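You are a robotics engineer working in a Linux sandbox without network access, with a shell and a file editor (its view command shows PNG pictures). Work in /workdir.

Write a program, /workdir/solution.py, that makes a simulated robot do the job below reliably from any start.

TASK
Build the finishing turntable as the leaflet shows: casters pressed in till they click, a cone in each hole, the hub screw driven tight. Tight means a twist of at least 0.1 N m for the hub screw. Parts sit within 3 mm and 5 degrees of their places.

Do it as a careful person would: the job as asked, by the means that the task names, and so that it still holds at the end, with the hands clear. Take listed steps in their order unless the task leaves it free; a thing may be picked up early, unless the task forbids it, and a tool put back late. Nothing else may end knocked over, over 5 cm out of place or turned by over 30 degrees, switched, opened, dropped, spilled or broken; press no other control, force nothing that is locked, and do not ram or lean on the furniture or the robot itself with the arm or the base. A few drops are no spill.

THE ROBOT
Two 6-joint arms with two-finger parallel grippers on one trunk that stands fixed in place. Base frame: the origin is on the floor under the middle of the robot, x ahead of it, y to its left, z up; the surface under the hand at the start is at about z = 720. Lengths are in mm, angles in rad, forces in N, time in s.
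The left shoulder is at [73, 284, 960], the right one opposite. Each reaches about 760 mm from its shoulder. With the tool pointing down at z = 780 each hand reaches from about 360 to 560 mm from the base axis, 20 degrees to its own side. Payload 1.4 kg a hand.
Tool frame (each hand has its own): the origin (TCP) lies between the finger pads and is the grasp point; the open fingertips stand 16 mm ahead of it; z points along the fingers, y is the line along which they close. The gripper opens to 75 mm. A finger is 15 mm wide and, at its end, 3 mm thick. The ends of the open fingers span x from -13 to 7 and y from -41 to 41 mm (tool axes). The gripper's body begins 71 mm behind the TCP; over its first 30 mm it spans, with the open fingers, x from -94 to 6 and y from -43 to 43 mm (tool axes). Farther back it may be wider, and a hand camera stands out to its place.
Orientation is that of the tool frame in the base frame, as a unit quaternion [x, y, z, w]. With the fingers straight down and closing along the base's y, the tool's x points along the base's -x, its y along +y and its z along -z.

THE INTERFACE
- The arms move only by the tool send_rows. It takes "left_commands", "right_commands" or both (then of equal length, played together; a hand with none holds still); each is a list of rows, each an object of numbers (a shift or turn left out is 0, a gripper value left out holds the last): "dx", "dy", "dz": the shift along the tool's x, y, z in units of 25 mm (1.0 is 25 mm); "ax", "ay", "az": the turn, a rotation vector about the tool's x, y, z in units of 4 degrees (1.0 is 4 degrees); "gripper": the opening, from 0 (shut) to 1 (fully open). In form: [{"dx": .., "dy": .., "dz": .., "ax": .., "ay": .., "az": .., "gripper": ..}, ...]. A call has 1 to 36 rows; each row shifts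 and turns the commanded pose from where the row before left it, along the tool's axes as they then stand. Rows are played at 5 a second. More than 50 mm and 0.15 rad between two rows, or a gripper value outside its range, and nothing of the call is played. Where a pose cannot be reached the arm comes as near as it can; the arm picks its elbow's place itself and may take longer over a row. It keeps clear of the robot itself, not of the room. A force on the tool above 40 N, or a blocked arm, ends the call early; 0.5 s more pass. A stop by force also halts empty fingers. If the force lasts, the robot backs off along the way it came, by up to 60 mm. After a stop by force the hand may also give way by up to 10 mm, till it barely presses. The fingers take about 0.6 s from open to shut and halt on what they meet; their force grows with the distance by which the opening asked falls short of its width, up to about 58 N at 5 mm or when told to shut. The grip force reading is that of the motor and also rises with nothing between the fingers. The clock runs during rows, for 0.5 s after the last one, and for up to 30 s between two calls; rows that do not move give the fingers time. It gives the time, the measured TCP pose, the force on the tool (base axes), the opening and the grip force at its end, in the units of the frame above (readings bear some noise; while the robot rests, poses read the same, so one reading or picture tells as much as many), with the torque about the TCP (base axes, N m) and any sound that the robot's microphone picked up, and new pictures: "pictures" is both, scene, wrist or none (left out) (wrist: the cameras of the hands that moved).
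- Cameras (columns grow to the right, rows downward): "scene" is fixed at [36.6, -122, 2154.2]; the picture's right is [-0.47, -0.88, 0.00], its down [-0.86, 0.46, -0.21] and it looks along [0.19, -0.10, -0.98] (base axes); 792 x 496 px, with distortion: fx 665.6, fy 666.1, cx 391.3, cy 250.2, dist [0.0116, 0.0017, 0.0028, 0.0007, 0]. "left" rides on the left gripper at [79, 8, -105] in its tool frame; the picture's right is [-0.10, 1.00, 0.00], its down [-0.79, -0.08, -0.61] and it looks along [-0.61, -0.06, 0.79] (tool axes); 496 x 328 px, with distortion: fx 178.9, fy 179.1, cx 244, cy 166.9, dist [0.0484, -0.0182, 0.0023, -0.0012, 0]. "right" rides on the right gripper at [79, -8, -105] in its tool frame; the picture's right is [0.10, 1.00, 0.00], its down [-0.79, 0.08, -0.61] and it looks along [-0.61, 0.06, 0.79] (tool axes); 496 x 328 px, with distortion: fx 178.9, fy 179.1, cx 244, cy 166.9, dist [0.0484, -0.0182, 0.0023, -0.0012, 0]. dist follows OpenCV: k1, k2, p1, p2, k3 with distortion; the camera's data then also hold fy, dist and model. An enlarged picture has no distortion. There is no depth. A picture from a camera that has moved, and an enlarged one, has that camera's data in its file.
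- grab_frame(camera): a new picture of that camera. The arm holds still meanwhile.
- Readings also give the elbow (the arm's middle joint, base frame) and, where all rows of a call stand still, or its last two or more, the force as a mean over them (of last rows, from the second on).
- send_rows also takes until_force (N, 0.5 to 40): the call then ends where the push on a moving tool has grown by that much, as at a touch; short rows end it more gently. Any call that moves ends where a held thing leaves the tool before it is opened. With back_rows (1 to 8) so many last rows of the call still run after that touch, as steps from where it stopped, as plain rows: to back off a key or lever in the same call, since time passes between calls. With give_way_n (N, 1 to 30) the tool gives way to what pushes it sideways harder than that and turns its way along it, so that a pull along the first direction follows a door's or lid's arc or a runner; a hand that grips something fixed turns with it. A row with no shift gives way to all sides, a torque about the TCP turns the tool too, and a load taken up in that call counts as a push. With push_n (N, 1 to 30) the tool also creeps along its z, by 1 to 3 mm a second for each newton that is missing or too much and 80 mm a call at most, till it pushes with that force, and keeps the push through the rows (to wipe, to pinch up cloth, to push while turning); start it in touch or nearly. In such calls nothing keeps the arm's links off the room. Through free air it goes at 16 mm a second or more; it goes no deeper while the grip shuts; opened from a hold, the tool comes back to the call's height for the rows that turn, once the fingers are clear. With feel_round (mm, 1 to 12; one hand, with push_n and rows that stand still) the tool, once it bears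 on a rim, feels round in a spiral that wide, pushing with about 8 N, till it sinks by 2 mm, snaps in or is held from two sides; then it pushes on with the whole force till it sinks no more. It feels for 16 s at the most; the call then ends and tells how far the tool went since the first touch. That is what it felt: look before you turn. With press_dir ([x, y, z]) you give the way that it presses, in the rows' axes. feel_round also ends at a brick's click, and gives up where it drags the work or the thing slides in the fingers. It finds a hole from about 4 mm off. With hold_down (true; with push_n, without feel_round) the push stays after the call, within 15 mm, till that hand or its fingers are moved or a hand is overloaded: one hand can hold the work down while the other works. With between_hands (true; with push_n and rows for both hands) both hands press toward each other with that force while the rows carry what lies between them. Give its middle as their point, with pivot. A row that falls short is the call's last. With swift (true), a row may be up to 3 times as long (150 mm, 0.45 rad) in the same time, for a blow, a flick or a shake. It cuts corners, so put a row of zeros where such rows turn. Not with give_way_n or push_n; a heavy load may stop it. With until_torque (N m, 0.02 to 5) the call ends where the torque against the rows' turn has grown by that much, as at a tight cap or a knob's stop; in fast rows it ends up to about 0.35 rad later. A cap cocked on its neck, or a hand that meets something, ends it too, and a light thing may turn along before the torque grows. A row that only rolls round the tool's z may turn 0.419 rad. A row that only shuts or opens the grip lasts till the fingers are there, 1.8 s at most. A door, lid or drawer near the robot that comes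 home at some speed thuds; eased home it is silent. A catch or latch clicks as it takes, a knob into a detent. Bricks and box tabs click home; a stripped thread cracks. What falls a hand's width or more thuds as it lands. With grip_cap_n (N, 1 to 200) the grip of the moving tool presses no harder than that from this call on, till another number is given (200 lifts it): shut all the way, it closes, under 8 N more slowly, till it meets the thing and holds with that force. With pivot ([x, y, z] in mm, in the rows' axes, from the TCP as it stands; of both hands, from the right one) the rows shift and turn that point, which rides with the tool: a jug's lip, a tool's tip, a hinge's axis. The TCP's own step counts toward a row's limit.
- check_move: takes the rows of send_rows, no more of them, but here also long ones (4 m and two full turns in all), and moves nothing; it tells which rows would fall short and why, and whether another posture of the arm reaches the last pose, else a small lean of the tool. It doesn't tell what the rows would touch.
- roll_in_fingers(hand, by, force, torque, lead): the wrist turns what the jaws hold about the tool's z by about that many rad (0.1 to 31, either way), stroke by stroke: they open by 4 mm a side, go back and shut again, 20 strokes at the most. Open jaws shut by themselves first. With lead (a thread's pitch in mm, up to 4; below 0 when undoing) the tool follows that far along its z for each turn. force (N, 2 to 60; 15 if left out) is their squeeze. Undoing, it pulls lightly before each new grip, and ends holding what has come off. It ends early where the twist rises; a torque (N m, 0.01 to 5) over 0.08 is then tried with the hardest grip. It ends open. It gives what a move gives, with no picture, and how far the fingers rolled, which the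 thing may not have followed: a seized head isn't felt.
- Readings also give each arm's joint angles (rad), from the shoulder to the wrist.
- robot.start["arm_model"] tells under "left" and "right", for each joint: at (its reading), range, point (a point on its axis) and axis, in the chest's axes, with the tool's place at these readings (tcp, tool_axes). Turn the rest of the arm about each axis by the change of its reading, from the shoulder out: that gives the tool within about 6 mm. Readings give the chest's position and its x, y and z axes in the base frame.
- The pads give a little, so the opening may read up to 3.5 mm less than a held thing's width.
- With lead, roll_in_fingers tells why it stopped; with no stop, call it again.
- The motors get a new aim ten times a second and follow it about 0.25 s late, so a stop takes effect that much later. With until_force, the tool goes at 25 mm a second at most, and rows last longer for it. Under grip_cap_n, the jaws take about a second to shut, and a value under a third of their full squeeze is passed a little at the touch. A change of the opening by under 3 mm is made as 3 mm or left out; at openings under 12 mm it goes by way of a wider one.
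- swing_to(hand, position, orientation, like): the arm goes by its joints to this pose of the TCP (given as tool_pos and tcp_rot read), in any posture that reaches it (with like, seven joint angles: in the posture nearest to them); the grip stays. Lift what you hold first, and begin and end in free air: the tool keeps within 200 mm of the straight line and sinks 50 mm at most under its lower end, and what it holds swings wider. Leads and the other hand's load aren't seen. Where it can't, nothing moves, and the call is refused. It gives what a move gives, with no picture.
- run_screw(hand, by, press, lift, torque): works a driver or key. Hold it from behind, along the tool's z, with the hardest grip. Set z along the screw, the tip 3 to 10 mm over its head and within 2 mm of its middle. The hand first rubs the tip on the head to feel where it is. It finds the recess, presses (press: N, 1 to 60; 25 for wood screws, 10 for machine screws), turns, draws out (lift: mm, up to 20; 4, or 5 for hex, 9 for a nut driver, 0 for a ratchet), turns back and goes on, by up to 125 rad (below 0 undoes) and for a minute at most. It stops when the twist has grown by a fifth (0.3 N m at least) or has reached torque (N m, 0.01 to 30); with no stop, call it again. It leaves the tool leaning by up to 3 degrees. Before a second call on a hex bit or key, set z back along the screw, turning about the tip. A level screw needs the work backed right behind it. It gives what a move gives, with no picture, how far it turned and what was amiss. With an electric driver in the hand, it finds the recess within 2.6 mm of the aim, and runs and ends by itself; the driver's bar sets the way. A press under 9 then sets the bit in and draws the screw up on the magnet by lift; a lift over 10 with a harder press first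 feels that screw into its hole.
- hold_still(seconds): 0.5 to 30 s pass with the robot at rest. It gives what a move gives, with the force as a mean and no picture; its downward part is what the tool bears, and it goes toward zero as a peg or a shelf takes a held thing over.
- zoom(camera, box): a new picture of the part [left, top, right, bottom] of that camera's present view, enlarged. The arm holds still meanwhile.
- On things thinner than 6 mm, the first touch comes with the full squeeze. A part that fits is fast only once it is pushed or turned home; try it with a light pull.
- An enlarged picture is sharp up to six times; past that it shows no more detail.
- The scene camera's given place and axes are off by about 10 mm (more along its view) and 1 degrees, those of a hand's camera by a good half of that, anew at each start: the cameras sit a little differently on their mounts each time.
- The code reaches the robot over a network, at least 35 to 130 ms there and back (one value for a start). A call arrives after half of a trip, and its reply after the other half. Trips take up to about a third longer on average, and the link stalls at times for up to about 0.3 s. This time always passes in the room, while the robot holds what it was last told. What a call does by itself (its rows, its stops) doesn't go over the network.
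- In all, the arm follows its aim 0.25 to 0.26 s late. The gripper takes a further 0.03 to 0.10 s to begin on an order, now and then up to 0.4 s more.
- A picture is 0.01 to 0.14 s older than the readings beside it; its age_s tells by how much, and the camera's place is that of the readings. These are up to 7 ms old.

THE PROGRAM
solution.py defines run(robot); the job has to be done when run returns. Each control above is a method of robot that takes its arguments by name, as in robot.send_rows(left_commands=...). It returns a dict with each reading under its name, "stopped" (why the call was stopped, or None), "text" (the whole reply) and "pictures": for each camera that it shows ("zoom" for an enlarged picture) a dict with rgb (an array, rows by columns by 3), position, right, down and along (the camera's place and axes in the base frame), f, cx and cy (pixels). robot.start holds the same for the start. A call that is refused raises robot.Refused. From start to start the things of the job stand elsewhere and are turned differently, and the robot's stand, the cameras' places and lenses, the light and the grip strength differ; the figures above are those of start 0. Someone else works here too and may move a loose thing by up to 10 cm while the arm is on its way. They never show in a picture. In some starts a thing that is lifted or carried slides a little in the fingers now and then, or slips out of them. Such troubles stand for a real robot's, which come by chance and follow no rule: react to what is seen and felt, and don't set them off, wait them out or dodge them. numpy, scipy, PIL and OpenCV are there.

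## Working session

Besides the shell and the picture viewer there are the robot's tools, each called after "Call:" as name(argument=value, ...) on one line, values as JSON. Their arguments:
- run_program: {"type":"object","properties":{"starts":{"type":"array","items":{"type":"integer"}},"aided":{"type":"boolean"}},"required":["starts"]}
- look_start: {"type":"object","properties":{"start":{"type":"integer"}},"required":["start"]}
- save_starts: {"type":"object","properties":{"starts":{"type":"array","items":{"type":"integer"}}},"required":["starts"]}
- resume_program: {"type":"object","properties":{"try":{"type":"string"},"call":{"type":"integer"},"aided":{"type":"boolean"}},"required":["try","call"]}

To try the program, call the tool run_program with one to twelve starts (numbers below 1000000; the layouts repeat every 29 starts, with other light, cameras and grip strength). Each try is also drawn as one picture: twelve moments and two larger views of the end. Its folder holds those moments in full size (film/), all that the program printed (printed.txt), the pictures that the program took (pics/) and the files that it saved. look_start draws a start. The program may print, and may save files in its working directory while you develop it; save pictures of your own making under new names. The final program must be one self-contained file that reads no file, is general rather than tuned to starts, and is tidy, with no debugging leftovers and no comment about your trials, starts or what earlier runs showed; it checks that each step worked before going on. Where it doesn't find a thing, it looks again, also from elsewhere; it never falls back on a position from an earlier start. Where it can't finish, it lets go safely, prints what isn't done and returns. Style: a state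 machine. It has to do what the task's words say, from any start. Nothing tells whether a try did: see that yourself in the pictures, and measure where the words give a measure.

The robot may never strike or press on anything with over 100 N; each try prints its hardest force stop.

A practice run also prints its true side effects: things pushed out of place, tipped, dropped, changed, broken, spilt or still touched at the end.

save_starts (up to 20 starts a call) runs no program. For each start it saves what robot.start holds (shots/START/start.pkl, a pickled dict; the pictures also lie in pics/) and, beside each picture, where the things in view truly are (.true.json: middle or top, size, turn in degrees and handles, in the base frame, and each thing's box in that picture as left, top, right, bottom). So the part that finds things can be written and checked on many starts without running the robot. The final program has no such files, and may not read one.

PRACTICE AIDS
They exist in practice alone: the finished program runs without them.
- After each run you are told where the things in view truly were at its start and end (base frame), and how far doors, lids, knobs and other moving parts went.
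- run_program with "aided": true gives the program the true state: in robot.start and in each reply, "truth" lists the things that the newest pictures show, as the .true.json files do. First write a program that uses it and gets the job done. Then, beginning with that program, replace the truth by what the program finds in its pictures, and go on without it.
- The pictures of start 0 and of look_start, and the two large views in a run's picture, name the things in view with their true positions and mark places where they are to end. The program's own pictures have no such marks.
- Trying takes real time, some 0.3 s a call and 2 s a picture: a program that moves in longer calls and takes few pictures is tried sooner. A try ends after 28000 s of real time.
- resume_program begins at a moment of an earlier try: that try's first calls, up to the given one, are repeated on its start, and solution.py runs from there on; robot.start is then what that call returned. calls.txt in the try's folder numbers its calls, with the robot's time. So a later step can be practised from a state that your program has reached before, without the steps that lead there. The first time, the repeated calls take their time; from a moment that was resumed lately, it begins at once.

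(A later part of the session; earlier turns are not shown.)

```bash
cd /workdir; ls; ls src exp dev runs; wc -l src/*
```

```text
an1.py
an2.py
bak
build.py
data.py
dev
devtools.py
edit.py
exp
kin.py
mont.py
o.sh
pics
runs
shots
show.py
solution.py
src
start0
t1.py
t10.py
t2.py
t3.py
t4.py
t5.py
t6.py
t7.py
t7b.py
t8.py
t9.py
truths.pkl
view
dev:
rec.py

exp:
common.py
e10.py
e11.py
e12.py
e13.py
e14.py
e2.py
e3.py
e4.py
e5.py
e6.py
e7.py
e8.py
e9.py
lib0.py

runs:
002_start1
004_start4
005_start4
006_start1
006_start4
006_start7
007_start1
007_start14
007_start2
008_start16
008_start25
009_start0
009_start11
009_start13
009_start14
009_start17
009_start18
009_start2
009_start22
009_start25
009_start26
009_start4
009_start9
010_start14
010_start2
010_start9
011_start2
011_start9
012_start9
013_start11
014_start0
014_start14
014_start17
014_start18
014_start2
014_start22
014_start25
014_start26
014_start4
014_start9
015_start0
015_start11
015_start17
016_start11
016_start17
017_start0
018_start0
018_start14
018_start7
019_start0

src:
a_geometry.py
c_view.py
d_shapes.py
e_calibration.py
f_plates.py
g_arm.py
h_scene.py
i_parts.py
j_pilot.py
k_hand.py
l_cell.py
  157 src/a_geometry.py
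  239 src/c_view.py
  275 src/d_shapes.py
  162 src/e_calibration.py
  114 src/f_plates.py
  185 src/g_arm.py
  129 src/h_scene.py
  163 src/i_parts.py
  109 src/j_pilot.py
  131 src/k_hand.py
   81 src/l_cell.py
 1745 total
```

```bash
cd /workdir; sed 's/  */ /g; s/np.float64//g' runs/019_start0/out.txt | head -80; ls runs/019_start0; cat exp/e14.py; cat exp/e13.py; cat exp/common.py
```

```text
None
0.6508141904112551
== washer right cost 10.7 cpu 2.4 t 741.6
lean 150.0 [ 4.8 0. 18.2] 150.0
not seen
screw [ 360.49 -163.06 723.03] 81.01385084743829 158.12442132168087 0.9905055248335441
== screw right cost 18.8 cpu 0.7 t 760.9
lean 135.0 [-10.57 0. 25.37] 143.9861491525617
 held [-1.13 0. 0. ] then [-0.3 0.09 -0.04] [-0.68 3.19] 0.58 9.3
 far [0.8 0.6 1.1] -0.0° s0.70 i0.37
 peck s0.67 [-0.6 -0.3 0.1] -0.0° s0.69 i0.35 n 5 hover [-1.6 -0.6 1.9] down [-1.3 -0. -3.2] -2.0 press [-0.3 0.2 -3.8] 2.0
 home [-0.3 0.3 2.7] [-1. 1. 5.] []
 left []
call 38
call 44
calls.txt
cell.pkl
film
film.png
log.pkl
out.txt
pics
printed.txt
solution.py
views.pkl
import os
def truth_parts(c):
    n=int(os.getcwd().split('start')[-1])%29
    tr=_pk.load(open('/workdir/truths.pkl','rb'))[n]; F=truth_frame(c,tr); sc=c.scene
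    for t in tr:
        if t['name'] in NAMES:
            s=NAMES[t['name']]; p=carry(F,np.array([t['centre']]))[0]
            sc.loose.append(Thing(s,leaning(p,t['yaw'],t['tilt'])@shift(z=-s.height/2)))
def wrap(cls,name,tag):
    f=getattr(cls,name)
    def g(self,*a,**k):
        v=f(self,*a,**k); keep(tag,v,held=self.held and (self.held.shape.name,self.held.pose)); return v
    setattr(cls,name,g)
def F(a): return np.array(a.reply[a.hand+'_contact_force']).round()
def plan(c,parts,seat,lift):
    t0=_time.process_time(); best=[]
    for th in parts:
        for a in c.arms.values():
            tr=a.transfer(th,a.takings(th),ways_round(seat),lift)
            if tr: best.append((tr.cost,len(best),tr,th))
    if not best: return None,None
    _,_,tr,th=min(best); print('==',th.shape.name,tr.arm.hand,'cost %.1f'%tr.cost,'cpu %.1f'%(_time.process_time()-t0),'t',c.robot.t); c.other(tr.arm).park(); return tr,th
def take(c,tr,th):
    a=tr.arm; sc=c.scene; a.travel(a.joints(raised(tr.taking,35)),tr.opening)
    if th.shape in KIT:
        v=a.look(th.middle,40); ps=find_parts(sc,[Evidence(v,sc)],{th.shape:1},th.middle,30); sc.loose.remove(th)
        if not ps: print('not seen'); return False
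        P=ps[0].pose
    else: P=fit_pose(th.shape,th.pose,[a.look(th.middle,110)],spread_matrix((1,1,10),4),(6,3,1.5,1)).pose; sc.fixtures.pop(th.shape)
    T=placed(tr.taking,place(tr.taking)+place(P)-place(th.pose)); th.pose=P
    a.close_on(th,T); H=a.held.pose; a.move(raised(a.pose,30),25); s=a.inspect()
    print('  held',place(H)-place(tr.grasp),'then',place(a.held.pose)-place(H),np.degrees(a.held.pose[:2,2]-H[:2,2]),'%.2f'%s,a.opening); return True
def refit(c,a,plate,wide=1):
    B=c.scene.fixtures[plate]; v=a.look(B.middle,130)
    for t in c.scene.fitted:
        if t.middle[2]>B.pose[2,3]+B.shape.thickness: v.paint(v.clear,t.hulls(),0)
    f=fit_pose(plate,B.pose,[v],spread_matrix((.3,.3,3*wide),(2*wide,2*wide,1.5)),(2.5*wide,2,1.5,1,.6)); d=step_between(B.pose,f.pose); B.pose=f.pose
    return '%s %.1f° s%.2f i%.2f'%(d[3:].round(1),np.degrees(d[2]),f.support,f.in_sight)
def insert(c,tr,plate,local,entry,blind=False):
    a=tr.arm; B=c.scene.fixtures[plate]; a.travel(a.joints(raised(tr.setting,entry+22)))
    if not blind: print('  far',refit(c,a,plate,3))
    a.move(raised(a.upright_at(B.pose@shift(*local)),entry+4),12); off=np.zeros(3)
    for k in range(7):
        s=a.inspect(); txt='' if blind else refit(c,a,plate); seat=B.pose@shift(*local); T=a.upright_at(seat); n=c.robot.n
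        if k>=2 or blind and k: off=ring(1.5,0,5)[k%5]
        T=shift(*off)@T; m=a.settle(raised(T,entry+2.2),place(a.held.pose),.55,5); n=c.robot.n-n; h=a.foot-place(seat)
        a.move(raised(T,entry-2.5),3,still=1); d=a.foot-place(seat); f1=F(a); a.press([0,0,-4],place(a.held.pose),.5); e=a.foot-place(seat); E=[0,0,entry]
        print('  peck s%.2f'%s,txt,'n',n,'hover',(h-E).round(1),'down',(d-E).round(1),f1[2],'press',(e-E).round(1),F(a)[2])
        if e[2]<entry-2.4: break
        a.relax(); a.move(raised(T,entry+4),8)
    else: print('FAILED'); return False
    a.relax(); a.move(raised(placed(T,place(T)+(a.foot-place(seat))*[1,1,0]),-3),6); print('  home',(a.foot-place(seat)).round(1),F(a),a.sounds); a.sounds=[]
    part=a.let_go(); part.pose=seat; a.look(part.middle,35); a.move(raised(a.pose,max(25,entry*.6)),25); print('  left',a.sounds); a.sounds=[]
    return part
def push(c,a,part):
    T=hand_pose(carry(part.pose,np.array([[0,0,24+16]]))[0],np.degrees(np.arctan2(-a.pose[1,0],-a.pose[0,0])),0)@shift(1)
    a.move(raised(T,7),15,0); a.settle(raised(T,4),(0,0,16),.8,3); a.move(raised(T,-3),4); out=[]
    for k in range(5):
        out.append(((place(a.pose)-place(T)).round(1).tolist(),F(a)[2],a.sounds)); a.sounds=[]
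        if k<4: a.press([0,0,-7],(0,0,16),.5)
    a.relax(); print('  push',out,(place(a.pose)-place(T)).round(1),a.sounds); a.move(raised(T,25),20)

def go(robot):
    c=resumed(robot,'018_start0'); sc=c.scene; B=sc.fixtures[BASE]; truth_parts(c); wrap(Arm,'look','look'); a=c.arms['right']; L=c.arms['left']
    sc.loose=[t for t in sc.loose if t.shape is WASHER or t.shape is CONE and t.middle[1]<-400 and t.middle[0]>400]
    v=a.look(B.middle,130); f=find_plate(PLATTER,v,find_holes(v,767),755); sc.set_fixture(PLATTER,f.pose if f else B.pose@shift(z=35)); P=sc.fixtures[PLATTER]; print(f and f.support)
    if not f:
        v=c.view_of(a,P.middle,250,130); f=max((fit_pose(PLATTER,P.pose@turn(2,k*.13),[v],spread_matrix((.2,.2,5),2),(5,3,1.5,1)) for k in range(8)),key=lambda f:f.support); print(f.support); sc.set_fixture(PLATTER,f.pose); P=sc.fixtures[PLATTER]
    sc.fitted=[Thing(CONE,P.pose@shift(*h,4)) for h in PLATTER.holes]
    def job(th,plate,local,entry):
        tr,th=plan(c,[th],sc.fixtures[plate].pose@shift(*local),entry+22); print('lean',tilt_of(tr.grasp),place(tr.grasp),tilt_of(tr.taking))
        if take(c,tr,th): sc.fitted.append(insert(c,tr,plate,local,entry))
    job([t for t in sc.loose if t.shape is WASHER][0],PLATTER,[0,0,28.4],3.6)
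    S=np.array([358,-157,724.]); V=[]
    for k in range(2): V.append(c.view_of(a,S,150,25,slant=25,unlike=V))
    ps=find_parts(sc,[Evidence(v,sc) for v in V],{SCREW:1},S,30); th=ps[0]; sc.loose.append(th); print('screw',th.middle,tilt_of(th.pose),heading_of(th.pose),th.agreement)
    job(th,PLATTER,[0,0,31],6.4)
    a.park(); print('call',robot.n); save_cell(c)
    V=[]
    for k in range(2): V.append(c.view_of(L,P.middle+[0,0,35],200,25,slant=55,unlike=V))
    L.park(); print('call',robot.n)
import os
def truth_parts(c):
    n=int(os.getcwd().split('start')[-1])%29
    tr=_pk.load(open('/workdir/truths.pkl','rb'))[n]; F=truth_frame(c,tr); sc=c.scene
    for t in tr:
        if t['name'] in NAMES:
            s=NAMES[t['name']]; p=carry(F,np.array([t['centre']]))[0]
            sc.loose.append(Thing(s,leaning(p,t['yaw'],t['tilt'])@shift(z=-s.height/2)))
def wrap(cls,name,tag):
    f=getattr(cls,name)
    def g(self,*a,**k):
        v=f(self,*a,**k); keep(tag,v,held=self.held and (self.held.shape.name,self.held.pose)); return v
    setattr(cls,name,g)
def F(a): return np.array(a.reply[a.hand+'_contact_force']).round()
def plan(c,parts,seat,lift):
    t0=_time.process_time(); best=[]
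    for th in parts:
        for a in c.arms.values():
            tr=a.transfer(th,a.takings(th),ways_round(seat),lift)
            if tr: best.append((tr.cost,len(best),tr,th))
    if not best: return None,None
    _,_,tr,th=min(best); print('==',th.shape.name,tr.arm.hand,'cost %.1f'%tr.cost,'cpu %.1f'%(_time.process_time()-t0),'t',c.robot.t); c.other(tr.arm).park(); return tr,th
def take(c,tr,th):
    a=tr.arm; sc=c.scene; a.travel(a.joints(raised(tr.taking,35)),tr.opening)
    if th.shape in KIT:
        v=a.look(th.middle,40); ps=find_parts(sc,[Evidence(v,sc)],{th.shape:1},th.middle,30); sc.loose.remove(th)
        if not ps or tilt_of(ps[0].pose)>5: print('not seen'); return False
        P=ps[0].pose
    else: P=fit_pose(th.shape,th.pose,[a.look(th.middle,110)],spread_matrix((1,1,10),4),(6,3,1.5,1)).pose; sc.fixtures.pop(th.shape)
    T=placed(tr.taking,place(tr.taking)+place(P)-place(th.pose)); th.pose=P
    a.close_on(th,T); H=a.held.pose; a.move(raised(a.pose,30),25); s=a.inspect()
    print('  held',place(H)-place(tr.grasp),'then',place(a.held.pose)-place(H),np.degrees(a.held.pose[:2,2]-H[:2,2]),'%.2f'%s,a.opening); return True
def refit(c,a,plate,wide=1):
    B=c.scene.fixtures[plate]; v=a.look(B.middle,130)
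    for t in c.scene.fitted:
        if t.middle[2]>B.pose[2,3]+B.shape.thickness: v.paint(v.clear,t.hulls(),0)
    f=fit_pose(plate,B.pose,[v],spread_matrix((.3,.3,3*wide),(2*wide,2*wide,1.5)),(2.5*wide,2,1.5,1,.6)); d=step_between(B.pose,f.pose); B.pose=f.pose
    return '%s %.1f° s%.2f i%.2f'%(d[3:].round(1),np.degrees(d[2]),f.support,f.in_sight)
def insert(c,tr,plate,local,entry,blind=False):
    a=tr.arm; B=c.scene.fixtures[plate]; a.travel(a.joints(raised(tr.setting,entry+22)))
    if not blind: print('  far',refit(c,a,plate,3))
    a.move(raised(a.upright_at(B.pose@shift(*local)),entry+4),12); off=np.zeros(3)
    for k in range(7):
        s=a.inspect(); txt='' if blind else refit(c,a,plate); seat=B.pose@shift(*local); T=a.upright_at(seat); n=c.robot.n
        if k>=2 or blind and k: off=ring(1.5,0,5)[k%5]
        T=shift(*off)@T; m=a.settle(raised(T,entry+2.2),place(a.held.pose),.55,5); n=c.robot.n-n; h=a.foot-place(seat)
        a.move(raised(T,entry-4),3,still=1); d=a.foot-place(seat); f1=F(a); a.press([0,0,-5],place(a.held.pose),.5); e=a.foot-place(seat); E=[0,0,entry]
        print('  peck s%.2f'%s,txt,'n',n,'hover',(h-E).round(1),'down',(d-E).round(1),f1[2],'press',(e-E).round(1),F(a)[2])
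        if e[2]<entry-2.6: break
        a.relax(); a.move(raised(T,entry+4),8)
    else: print('FAILED'); return False
    a.relax(); a.move(raised(placed(T,place(T)+(a.foot-place(seat))*[1,1,0]),-3),6); print('  home',(a.foot-place(seat)).round(1),F(a),a.sounds); a.sounds=[]
    part=a.let_go(); part.pose=seat; a.look(part.middle,35); a.move(raised(a.pose,max(25,entry*.6)),25); print('  left',a.sounds); a.sounds=[]
    return part
def push(c,a,part):
    T=hand_pose(carry(part.pose,np.array([[0,0,24+16]]))[0],np.degrees(np.arctan2(-a.pose[1,0],-a.pose[0,0])),0)@shift(1)
    a.move(raised(T,7),15,0); a.settle(raised(T,4),(0,0,16),.8,3); a.move(raised(T,-3),4); out=[]
    for k in range(5):
        out.append(((place(a.pose)-place(T)).round(1).tolist(),F(a)[2],a.sounds)); a.sounds=[]
        if k<4: a.press([0,0,-7],(0,0,16),.5)
    a.relax(); print('  push',out,(place(a.pose)-place(T)).round(1),a.sounds); a.move(raised(T,25),20)
def go(robot):
    globals()['Pilot_']=Pilot; c=setup(robot); truth_parts(c); sc=c.scene; B=sc.fixtures[BASE]; wrap(Arm,'look','look')
    def up(shape): return sorted([t for t in sc.loose if t.shape is shape and tilt_of(t.pose)<5],key=lambda t:length(t.middle-B.middle))[:2]
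    def job(parts,plate,local,entry,blind=False):
        tr,th=plan(c,parts,sc.fixtures[plate].pose@shift(*local),entry+22)
        if tr is None: print('no plan'); return
        if take(c,tr,th):
            part=insert(c,tr,plate,local,entry,blind)
            if part is False: raise Trouble('stop')
            if part.shape is CASTER: push(c,tr.arm,part)
            if part.shape is PLATTER: sc.set_fixture(PLATTER,part.pose)
            else: sc.fitted.append(part)
    for i in range(6): job(up(CASTER),BASE,[*BASE.holes[i],10],10)
    job(up(SLEEVE),BASE,[0,0,20],47)
    job([sc.fixtures[PLATTER]],BASE,[0,0,34],32,True)
    a=min(c.arms.values(),key=lambda a:length(place(a.pose)-B.middle)); P=sc.fixtures[PLATTER]; v=a.look(P.middle,130)
    f=find_plate(PLATTER,v,find_holes(v,766),754); print('platter',f and (place(f.pose)-place(B.pose),tilt_of(f.pose))); P.pose=f.pose
    for i in range(6): job(up(CONE),PLATTER,[*PLATTER.holes[i],4],8)
    job(up(WASHER),PLATTER,[0,0,29],3)
    for a in c.arms.values(): a.park()
NAMES={'painting cone':CONE,'ball caster':CASTER,'bronze sleeve':SLEEVE,'hub washer':WASHER}
SHAPES={s.name:s for s in (BASE,PLATTER,CASTER_TRAY,CONE_TRAY,HUB_TRAY,BLOCK,DRIVER,*KIT)}
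def save_cell(c,name='cell.pkl'):
    cal=c.calibration; sc=c.scene; L=lambda ts:[(t.shape.name,t.pose) for t in ts]
    _pk.dump((cal.values,cal.fingers,cal.nominal,L(sc.fixtures.values()),L(sc.loose),L(sc.fitted),sc.crowded,sc.clutter,sc.wall),open(name,'wb'))
def setup(robot):
    c=Cell(robot); t0=_time.process_time()
    for a in c.arms.values(): a.swing(a.parked); a.note_place()
    c.calibrate(c.sweep()); c.place_fixtures(); print('swept',robot.t,_time.process_time()-t0,[s.name for s in c.scene.fixtures])
    c.study_base(); c.place_fixtures(); cal=c.calibration
    G=np.array([step_between(cal.spots[s],cal.camera(h,q,pl)@Z) for h,q,pl,s,Z,I in cal.sightings])
    print('calibrated',robot.t,_time.process_time()-t0,[(h[0],s) for h,q,pl,s,Z,I in cal.sightings].__repr__().translate({ord(k):None for k in "(',) "}),np.degrees(G[:,:3]).std(0),G[:,3:].std(0),'wall',c.scene.wall,len(c.scene.fixtures))
    for v in c.survey: keep('survey',v)
    save_cell(c); return c
def truth_frame(c,truth):
    t={t['name']:t for t in truth}; A=np.array([complex(*t['turntable '+n]['centre'][:2]) for n in('base','platter')])
    B=np.array([complex(*place(c.scene.fixtures[s].pose)[:2]) for s in(BASE,PLATTER)]); f=(B[1]-B[0])/(A[1]-A[0])
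    return shift(B[0].real,B[0].imag)@turn(2,np.angle(f))@shift(-A[0].real,-A[0].imag)
def resumed(robot,run):
    now=robot.start
    with open(f'/workdir/runs/{run}/log.pkl','rb') as f: robot.start=_pk.load(f)[2]
    c=Cell(robot); cal=c.calibration; sc=c.scene
    cal.values,cal.fingers,_,fx,lo,fi,sc.crowded,sc.clutter,sc.wall=_pk.load(open(f'/workdir/runs/{run}/cell.pkl','rb'))
    for n,T in fx: sc.set_fixture(SHAPES[n],T)
    for a in c.arms.values(): a.read(now); a.order=a.q; a.note_place()
    return c
```

```bash
cd /workdir; cat src/a_geometry.py src/c_view.py
```

```text
import copy

import cv2
import numpy as np
from scipy.spatial.transform import Rotation

cv2.setNumThreads(1)


# ---------------------------------------------------------------- poses (4 x 4, mm)

def turn(axis, angle):
    """Pose(s) turned about axis 0, 1 or 2."""
    angle = np.asarray(angle, float)
    T = np.tile(np.eye(4), angle.shape + (1, 1))
    i, j = (axis + 1) % 3, (axis + 2) % 3
    T[..., i, i] = T[..., j, j] = np.cos(angle)
    T[..., j, i] = np.sin(angle)
    T[..., i, j] = -T[..., j, i]
    return T


def shift(x=0.0, y=0.0, z=0.0):
    """Pose(s) shifted by x, y, z."""
    p = np.stack(np.broadcast_arrays(x, y, z), -1).astype(float)
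    T = np.tile(np.eye(4), p.shape[:-1] + (1, 1))
    T[..., :3, 3] = p
    return T


def inverse(T):
    U = np.array(T)
    U[..., :3, :3] = np.swapaxes(T[..., :3, :3], -1, -2)
    U[..., :3, 3] = -(U[..., :3, :3] @ T[..., :3, 3:])[..., 0]
    return U


def carry(T, points):
    """Points (n x 3) taken through pose(s) T."""
    return points @ np.swapaxes(T[..., :3, :3], -1, -2) + T[..., None, :3, 3]


def place(T):
    return T[..., :3, 3]


def placed(T, position):
    U = np.array(T)
    U[..., :3, 3] = position
    return U


def raised(T, height):
    return shift(z=height) @ T


def nudged(T, step):
    """T turned about its own origin by step[:3] and shifted by step[3:], in the outer axes."""
    U = np.array(T)
    U[:3, :3] = cv2.Rodrigues(np.array(step[:3], float))[0] @ T[:3, :3]
    U[:3, 3] += step[3:]
    return U


def step_between(A, B):
    """The step for which nudged(A, step) is B."""
    return np.r_[Rotation.from_matrix(B[:3, :3] @ A[:3, :3].T).as_rotvec(), place(B) - place(A)]


def length(v):
    return np.linalg.norm(v, axis=-1)


def unit(v):
    return v / np.maximum(length(v), 1e-9)[..., None]


def ring(radius, z, count, centre=(0.0, 0.0)):
    a = np.arange(count) * 2 * np.pi / count
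    return np.c_[centre[0] + radius * np.cos(a), centre[1] + radius * np.sin(a), np.full(count, float(z))]


def grid(*axes):
    """All combinations of the values along the axes, one to a row."""
    return np.stack(np.meshgrid(*axes, indexing="ij"), -1).reshape(-1, len(axes))


def tilt_of(T):
    """Angle (degrees) between the pose's z and the vertical."""
    return np.degrees(np.arccos(np.clip(T[..., 2, 2], -1, 1)))


def leaning(position, heading, tilt):
    """Pose whose z leans by tilt toward the compass heading (degrees); its y stays level."""
    return placed(turn(2, np.radians(heading)) @ turn(1, np.radians(tilt)), position)


FINGERS_DOWN = np.diag([-1.0, 1.0, -1.0, 1.0])


def hand_pose(position, yaw, pitch):
    """Tool pose whose fingers point down and, by pitch, toward the heading yaw (degrees)."""
    return leaning(position, yaw, -np.asarray(pitch)) @ FINGERS_DOWN


# ---------------------------------------------------------------- arm kinematics

SIDES = {"left": 1.0, "right": -1.0}
SHOULDER_OUT, UPPER_ARM, FOREARM, WRIST = 20.0, 264.0, (245.0, 60.0), 74.0
WRIST_TO_TCP = np.array([44.0, 0.0, 166.25])
JOINT_LOW = np.array([-2.583, -1.535, 0.50, -1.535, 0.035, -2.059])
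JOINT_HIGH = np.array([3.019, 2.059, 3.054, 1.535, 3.106, 2.059])


def shoulder(side):
    return np.array([60.0, 300.0 * side, 960.0])


def joint_frames(side, q):
    """For joint angles (... x 6): a point on each joint's axis, the axes, and the tool pose."""
    q = np.asarray(q, float)
    links = ((shift(*shoulder(side)), 2, -side, 0.0), (shift(SHOULDER_OUT), 1, 1.0, 0.0),
             (shift(z=UPPER_ARM), 1, 1.0, np.pi / 2), (shift(FOREARM[0], 0, FOREARM[1]), 1, 1.0, np.pi / 2),
             (shift(z=-WRIST), 0, side, np.pi / 2), (np.eye(4), 2, side, 0.0))
    T, points, axes = np.eye(4), [], []
    for k, (link, axis, sense, zero) in enumerate(links):
        T = T @ link @ turn(axis, sense * (q[..., k] - zero))
        points.append(place(T))
        axes.append(sense * T[..., :3, axis])
    return np.stack(points, -2), np.stack(axes, -2), T @ FINGERS_DOWN @ shift(*WRIST_TO_TCP)


def forward(side, q):
    return joint_frames(side, q)[2]


def joints_for(side, T):
    """Elbow-up joint angles for tool pose(s) T; an arm too short for it comes out straight."""
    wrist = place(T) - T[..., :3, :3] @ WRIST_TO_TCP - shoulder(side)
    swing = np.arctan2(wrist[..., 1], wrist[..., 0])
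    M = turn(2, -swing) @ T @ FINGERS_DOWN
    pitch = np.arctan2(M[..., 0, 2], M[..., 2, 2])
    out = length(wrist[..., :2]) - SHOULDER_OUT + WRIST * np.sin(pitch)
    up = wrist[..., 2] + WRIST * np.cos(pitch)
    fore = np.hypot(*FOREARM)
    cosine = np.clip((out ** 2 + up ** 2 - UPPER_ARM ** 2 - fore ** 2) / (2 * UPPER_ARM * fore), -1, 1)
    bend = np.arccos(cosine)
    lift = np.arctan2(out, up) - np.arctan2(fore * np.sin(bend), UPPER_ARM + fore * cosine)
    elbow = bend + np.arctan2(FOREARM[1], FOREARM[0])
    return np.stack([-side * swing, lift, elbow, pitch + np.pi - lift - elbow,
                     np.pi / 2 - side * np.arcsin(np.clip(M[..., 1, 2], -1, 1)),
                     side * np.arctan2(M[..., 1, 0], M[..., 1, 1])], -1)


def joint_room(q):
    """How far (rad) the joints are from their nearest end."""
    return np.minimum(q - JOINT_LOW, JOINT_HIGH - q).min(-1)
# ---------------------------------------------------------------- pictures and edge fitting

YELLOW, STEEL, BLACK, DARK, GREEN, RED, BROWN, BARE, WOOD = range(9)


def ramp(value, none, full):
    return np.clip((value - none) / (full - none), 0, 1)


def picture_pose(picture):
    axes = np.array([picture["right"], picture["down"], picture["along"]], float).T
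    T = placed(np.eye(4), picture["position"])
    T[:3, :3] = Rotation.from_matrix(axes).as_matrix()
    return T


def sample(image, uv):
    """Bilinear samples of an image at pixel positions (... x 2)."""
    flat = np.asarray(uv, np.float32).reshape(-1, 2)
    count = len(flat)
    grid = np.zeros((-(-max(count, 1) // 1024) * 1024, 2), np.float32)
    grid[:count] = flat
    out = cv2.remap(image, grid.reshape(-1, 1024, 2), None, cv2.INTER_LINEAR, borderMode=cv2.BORDER_REPLICATE)
    return out.reshape((-1,) + image.shape[2:])[:count].reshape(np.shape(uv)[:-1] + image.shape[2:])


class View:
    """One undistorted picture of a hand camera, with the arm's state when it was taken."""

    def __init__(self, picture, hand, q, play, opening):
        self.rgb = np.ascontiguousarray(picture["rgb"], np.uint8)
        self.focal, self.centre = float(picture["f"]), np.array([picture["cx"], picture["cy"]], float)
        self.size = np.array(self.rgb.shape[1::-1])
        self.hand, self.q, self.play, self.opening = hand, q, play, opening
        self.smooth = cv2.GaussianBlur(self.rgb.astype(np.float32), (0, 0), 0.7)
        self.clear = np.ones(self.rgb.shape[:2], np.uint8)
        self.pose = self.tool = None

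    @property
    def eye(self):
        return place(self.pose)

    def project(self, points):
        local = (points - self.eye) @ self.pose[:3, :3]
        return local[..., :2] / np.maximum(local[..., 2:], 1.0) * self.focal + self.centre

    def scale(self, point):
        """Pixels per mm at a point."""
        return self.focal / np.maximum((point - self.eye) @ self.pose[:3, 2], 1.0)

    def rays(self, uv):
        flat = (np.asarray(uv, float) - self.centre) / self.focal
        return unit(np.concatenate([flat, np.ones_like(flat[..., :1])], -1) @ self.pose[:3, :3].T)

    def at_height(self, uv, z):
        rays = self.rays(uv)
        return self.eye + rays * (z - self.eye[2]) / np.minimum(rays[..., 2:], -0.02)

    def open_at(self, uv, border=2):
        """Which pixel positions lie in the picture and are not hidden by the robot."""
        inside = ((uv > border) & (uv < self.size - 1 - border)).all(-1)
        column, row = np.moveaxis(np.clip(uv, 0, self.size - 1).astype(int), -1, 0)
        return inside & (self.clear[row, column] > 0)

    def paint(self, mask, hulls, value=1):
        """Fill the outlines of convex point sets into a mask."""
        for points in hulls:
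            uv = np.clip(self.project(points), -5000, 5000)
            cv2.fillConvexPoly(mask, cv2.convexHull(np.round(uv * 8).astype(np.int32)), value, shift=3)
        return mask

    def colours(self, woods=()):
        """How far each pixel is of each colour of the kit. Woods are the outlines of wooden things,
        on which a grey must be purer to count."""
        red, green, blue = np.moveaxis(self.smooth, -1, 0)
        warmth = (red - blue) / (red + blue + 14)
        limit = np.full(warmth.shape, 0.15, np.float32)
        for hulls in woods:
            inside = cv2.dilate(self.paint(self.blank(), hulls), np.ones((5, 5))) > 0
            if inside.sum() > 50:
                limit[inside] = np.clip(0.5 * np.median(warmth[inside]), 0.03, 0.15)
        grey = ramp(warmth - limit, 0.04, -0.04) * ramp((green - red) / (green + red + 14), 0.16, 0.10)
        brown = (warmth > 0.13) & (warmth < 0.62) & (green > 0.53 * red - 2) & (green < 0.88 * red)
        plain = brown & (warmth > 0.2) & (green < 0.8 * red)
        table = float(np.percentile(red[plain], 35)) if plain.sum() > 500 else 60.0
        yellow = ramp((green - blue) / (green + blue + 14), 0.36, 0.52) * ramp(green / (red + 1), 0.52, 0.62)
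        maps = {YELLOW: yellow * ramp(green / (red + 1), 1.2, 1.05),
                STEEL: grey * ramp(green / table, 0.6, 1.2),
                BLACK: grey * ramp(green / table, 2.4, 1.5) * ramp(green / table, 0.08, 0.2),
                DARK: ramp(red / table, 1.0, 0.5),
                GREEN: ramp((green - red) / (green + red + 14), 0.12, 0.25) * ramp((green - blue) / (green + blue + 14), 0.08, 0.18),
                RED: (red > 2.8 * np.maximum(green, blue)) & (red > 0.9 * table + 10),
                BROWN: brown & ((warmth < 0.5) | (red < 2.0 * table)),
                BARE: brown & (warmth > 0.17) & (green < 0.84 * red) & (red < 2.0 * table),
                WOOD: (warmth > 0.04) & (warmth < 0.55) & (green > 0.62 * red) & (red > 1.7 * table)}
        return np.dstack([maps[key] for key in sorted(maps)]).astype(np.float32)

    def alone(self):
        """The same picture in its camera's own frame, with nothing masked."""
        other = copy.copy(self)
        other.pose, other.clear = np.eye(4), np.ones_like(self.clear)
        return other

    def blank(self):
        return np.zeros(self.rgb.shape[:2], np.uint8)


class Edges:
    """Points on a shape's visible edges: place, tangent, outward direction, and whether
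    the outside is brighter (+1), darker (-1) or either (0)."""

    def __init__(self, points, tangents, outward, contrast=0.0):
        self.points, self.tangents, self.outward = points, tangents, outward
        self.contrast = np.broadcast_to(np.asarray(contrast, float), len(points))

    def __getitem__(self, keep):
        return Edges(self.points[keep], self.tangents[keep], self.outward[keep], self.contrast[keep])

    @staticmethod
    def join(parts):
        fields = ("points", "tangents", "outward", "contrast")
        return Edges(*(np.concatenate([getattr(part, name) for part in parts]) for name in fields))

    @staticmethod
    def circle(radius, z, count, centre=(0.0, 0.0), contrast=0.0):
        outward = ring(1.0, 0.0, count)
        return Edges(ring(radius, z, count, centre), outward[:, [1, 0, 2]] * [-1, 1, 0], outward, contrast)

    @staticmethod
    def line(a, b, outward, count, contrast=0.0):
        a, b = np.array(a, float), np.array(b, float)
        points = a + (b - a) * ((np.arange(count) + 0.5) / count)[:, None]
        return Edges(points, np.tile(unit(b - a), (count, 1)), np.tile(np.array(outward, float), (count, 1)), contrast)

    @staticmethod
    def box(low, high, eye, outline_only=False):
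        """The edges of a box that are seen from the eye."""
        corners, parts = np.array([low, high], float), []
        for along, a, b in grid(range(3), range(2), range(2)):
            i, j = (along + 1) % 3, (along + 2) % 3
            ends, outward = corners.copy(), np.zeros(3)
            ends[:, [i, j]], outward[[i, j]] = (corners[a, i], corners[b, j]), (2 * a - 1, 2 * b - 1)
            faces = (outward * (eye - ends[0]) > 0).sum()
            if faces == 1 or faces == 2 and not outline_only:
                parts.append(Edges.line(*ends, outward, int(length(ends[1] - ends[0]) / 5) + 1))
        return Edges.join(parts)

    def seen(self, view, T):
        """World points, their pixels and their outward normals in the picture."""
        world = carry(T, self.points)
        R = np.swapaxes(T[..., :3, :3], -1, -2)
        uv = view.project(world)
        along = unit(view.project(world + 0.1 * self.tangents @ R) - uv)
        normal = along[..., ::-1] * [1, -1]
        side = ((view.project(world + 0.1 * self.outward @ R) - uv) * normal).sum(-1)
        return world, uv, normal * np.where(side < 0, -1, 1)[..., None]


def edge_strength(inner, outer, contrast):
    """How much two neighbouring colours differ, relative to their brightness."""
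    change = (outer - inner) / (outer + inner + 30.0)
    grey = change.mean(-1)
    tint = length(change - grey[..., None])
    return np.where(grey * contrast < 0, 0.15, 1.0) * np.sqrt(grey ** 2 + 1.5 * tint ** 2)


def find_edges(view, uv, normal, contrast, reach):
    """Search along the normals; gives the offset (px) and strength of the likeliest edge."""
    steps = np.arange(-np.ceil(reach) - 1.5, np.ceil(reach) + 1.6, 0.5)
    colours = sample(view.smooth, uv[:, None] + normal[:, None] * steps[:, None])
    strength = edge_strength(colours[:, :-4], colours[:, 4:], contrast[:, None])
    slope = length(colours[:, 4:] - colours[:, :-4])
    offsets = steps[2:-2]
    peak = (slope[:, 1:-1] >= slope[:, :-2]) & (slope[:, 1:-1] >= slope[:, 2:])
    merit = peak * np.tanh(strength[:, 1:-1] / 0.15) * np.exp(-0.5 * (offsets[1:-1] / (0.7 * reach)) ** 2)
    best, rows = merit.argmax(1) + 1, np.arange(len(uv))
    before, at, after = slope[rows, best - 1], slope[rows, best], slope[rows, best + 1]
    fraction = np.clip(0.5 * (before - after) / np.minimum(before - 2 * at + after, -1e-6), -1, 1)
    return offsets[best] + 0.5 * fraction, strength[rows, best] * (merit.max(1) > 0)


def edge_score(edges, poses, view, gap_mm):
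    """For each of many poses, how well the edges part different colours; hidden points count as fair."""
    world, uv, normal = edges.seen(view, poses)
    across = normal * np.maximum(gap_mm * view.scale(world), 1.0)[..., None]
    strength = edge_strength(sample(view.smooth, uv - across), sample(view.smooth, uv + across), edges.contrast)
    return np.where(view.open_at(uv), np.tanh(strength / 0.2), 0.3).mean(-1)


class Fit:
    """A fitted pose, the information (6 x 6) that the pictures gave, the share of the shape's edge
    points that were in sight, their number to a view, and the share of them that met an edge."""

    def __init__(self, pose, information=np.zeros((6, 6)), in_sight=0.0, count=0, support=0.0):
        self.pose, self.information, self.in_sight, self.count, self.support = pose, information, in_sight, count, support


def spread_matrix(degrees, mm, axes=None):
    """Inverse covariance of a pose step with the given spreads, along the given axes."""
    weights = np.diag(1 / np.r_[np.radians(np.broadcast_to(degrees, 3)), np.broadcast_to(mm, 3)] ** 2)
    frame = np.kron(np.eye(2), np.eye(3) if axes is None else axes)
    return frame @ weights @ frame.T


def fit_pose(shape, start, views, prior, reaches=(3.0, 2.0, 1.2, 0.8), anchor=None):
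    """Fit a shape's edges in the views, searching as far as the reaches (mm) in turn.
    The prior is an inverse covariance about the anchor pose (or the start)."""
    T, anchor = start, start if anchor is None else anchor
    for reach_mm in reaches:
        rows, gaps, weights, widths, shares = [], [], [], [], []
        for view in views:
            edges = shape.edges(view, T)
            world, uv, normal = edges.seen(view, T)
            keep = view.open_at(uv)
            shares.append(keep.mean())
            if keep.sum() < 5:
                continue
            world, uv, normal = world[keep], uv[keep], normal[keep]
            scale = view.scale(world)
            reach = float(np.clip(reach_mm * np.median(scale), 1.5, 30))
            gap, strength = find_edges(view, uv, normal, edges.contrast[keep], reach)
            lateral = np.c_[normal, -(normal * (uv - view.centre)).sum(1) / view.focal]
            push = lateral @ view.pose[:3, :3].T * scale[:, None]
            noise = np.hypot(0.5, 0.15 * scale)
            rows.append(np.c_[np.cross(world - place(T), push), push] / noise[:, None])
            gaps.append(gap / noise)
            weights.append(np.tanh(strength / 0.07) ** 2)
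            widths.append(np.maximum(0.35 * reach / noise, 1.0))
        if not rows:
            return Fit(T)
        J, gap, weight, width = (np.concatenate(v) for v in (rows, gaps, weights, widths))
        step, pull = np.zeros(6), step_between(T, anchor)
        for slack in (2.0, 1.4, 1.0, 1.0):
            trust = 0.3 * weight / (1 + ((gap - J @ step) / (width * slack)) ** 2) ** 2
            information = J.T @ (J * trust[:, None])
            step = np.linalg.solve(information + prior, J.T @ (trust * gap) + prior @ pull)
        T = nudged(T, step)
    support = float(np.mean(weight * np.exp(-0.5 * ((gap - J @ step) / 1.3) ** 2)))
    return Fit(T, information, max(shares), len(gap) / len(rows), support)
```

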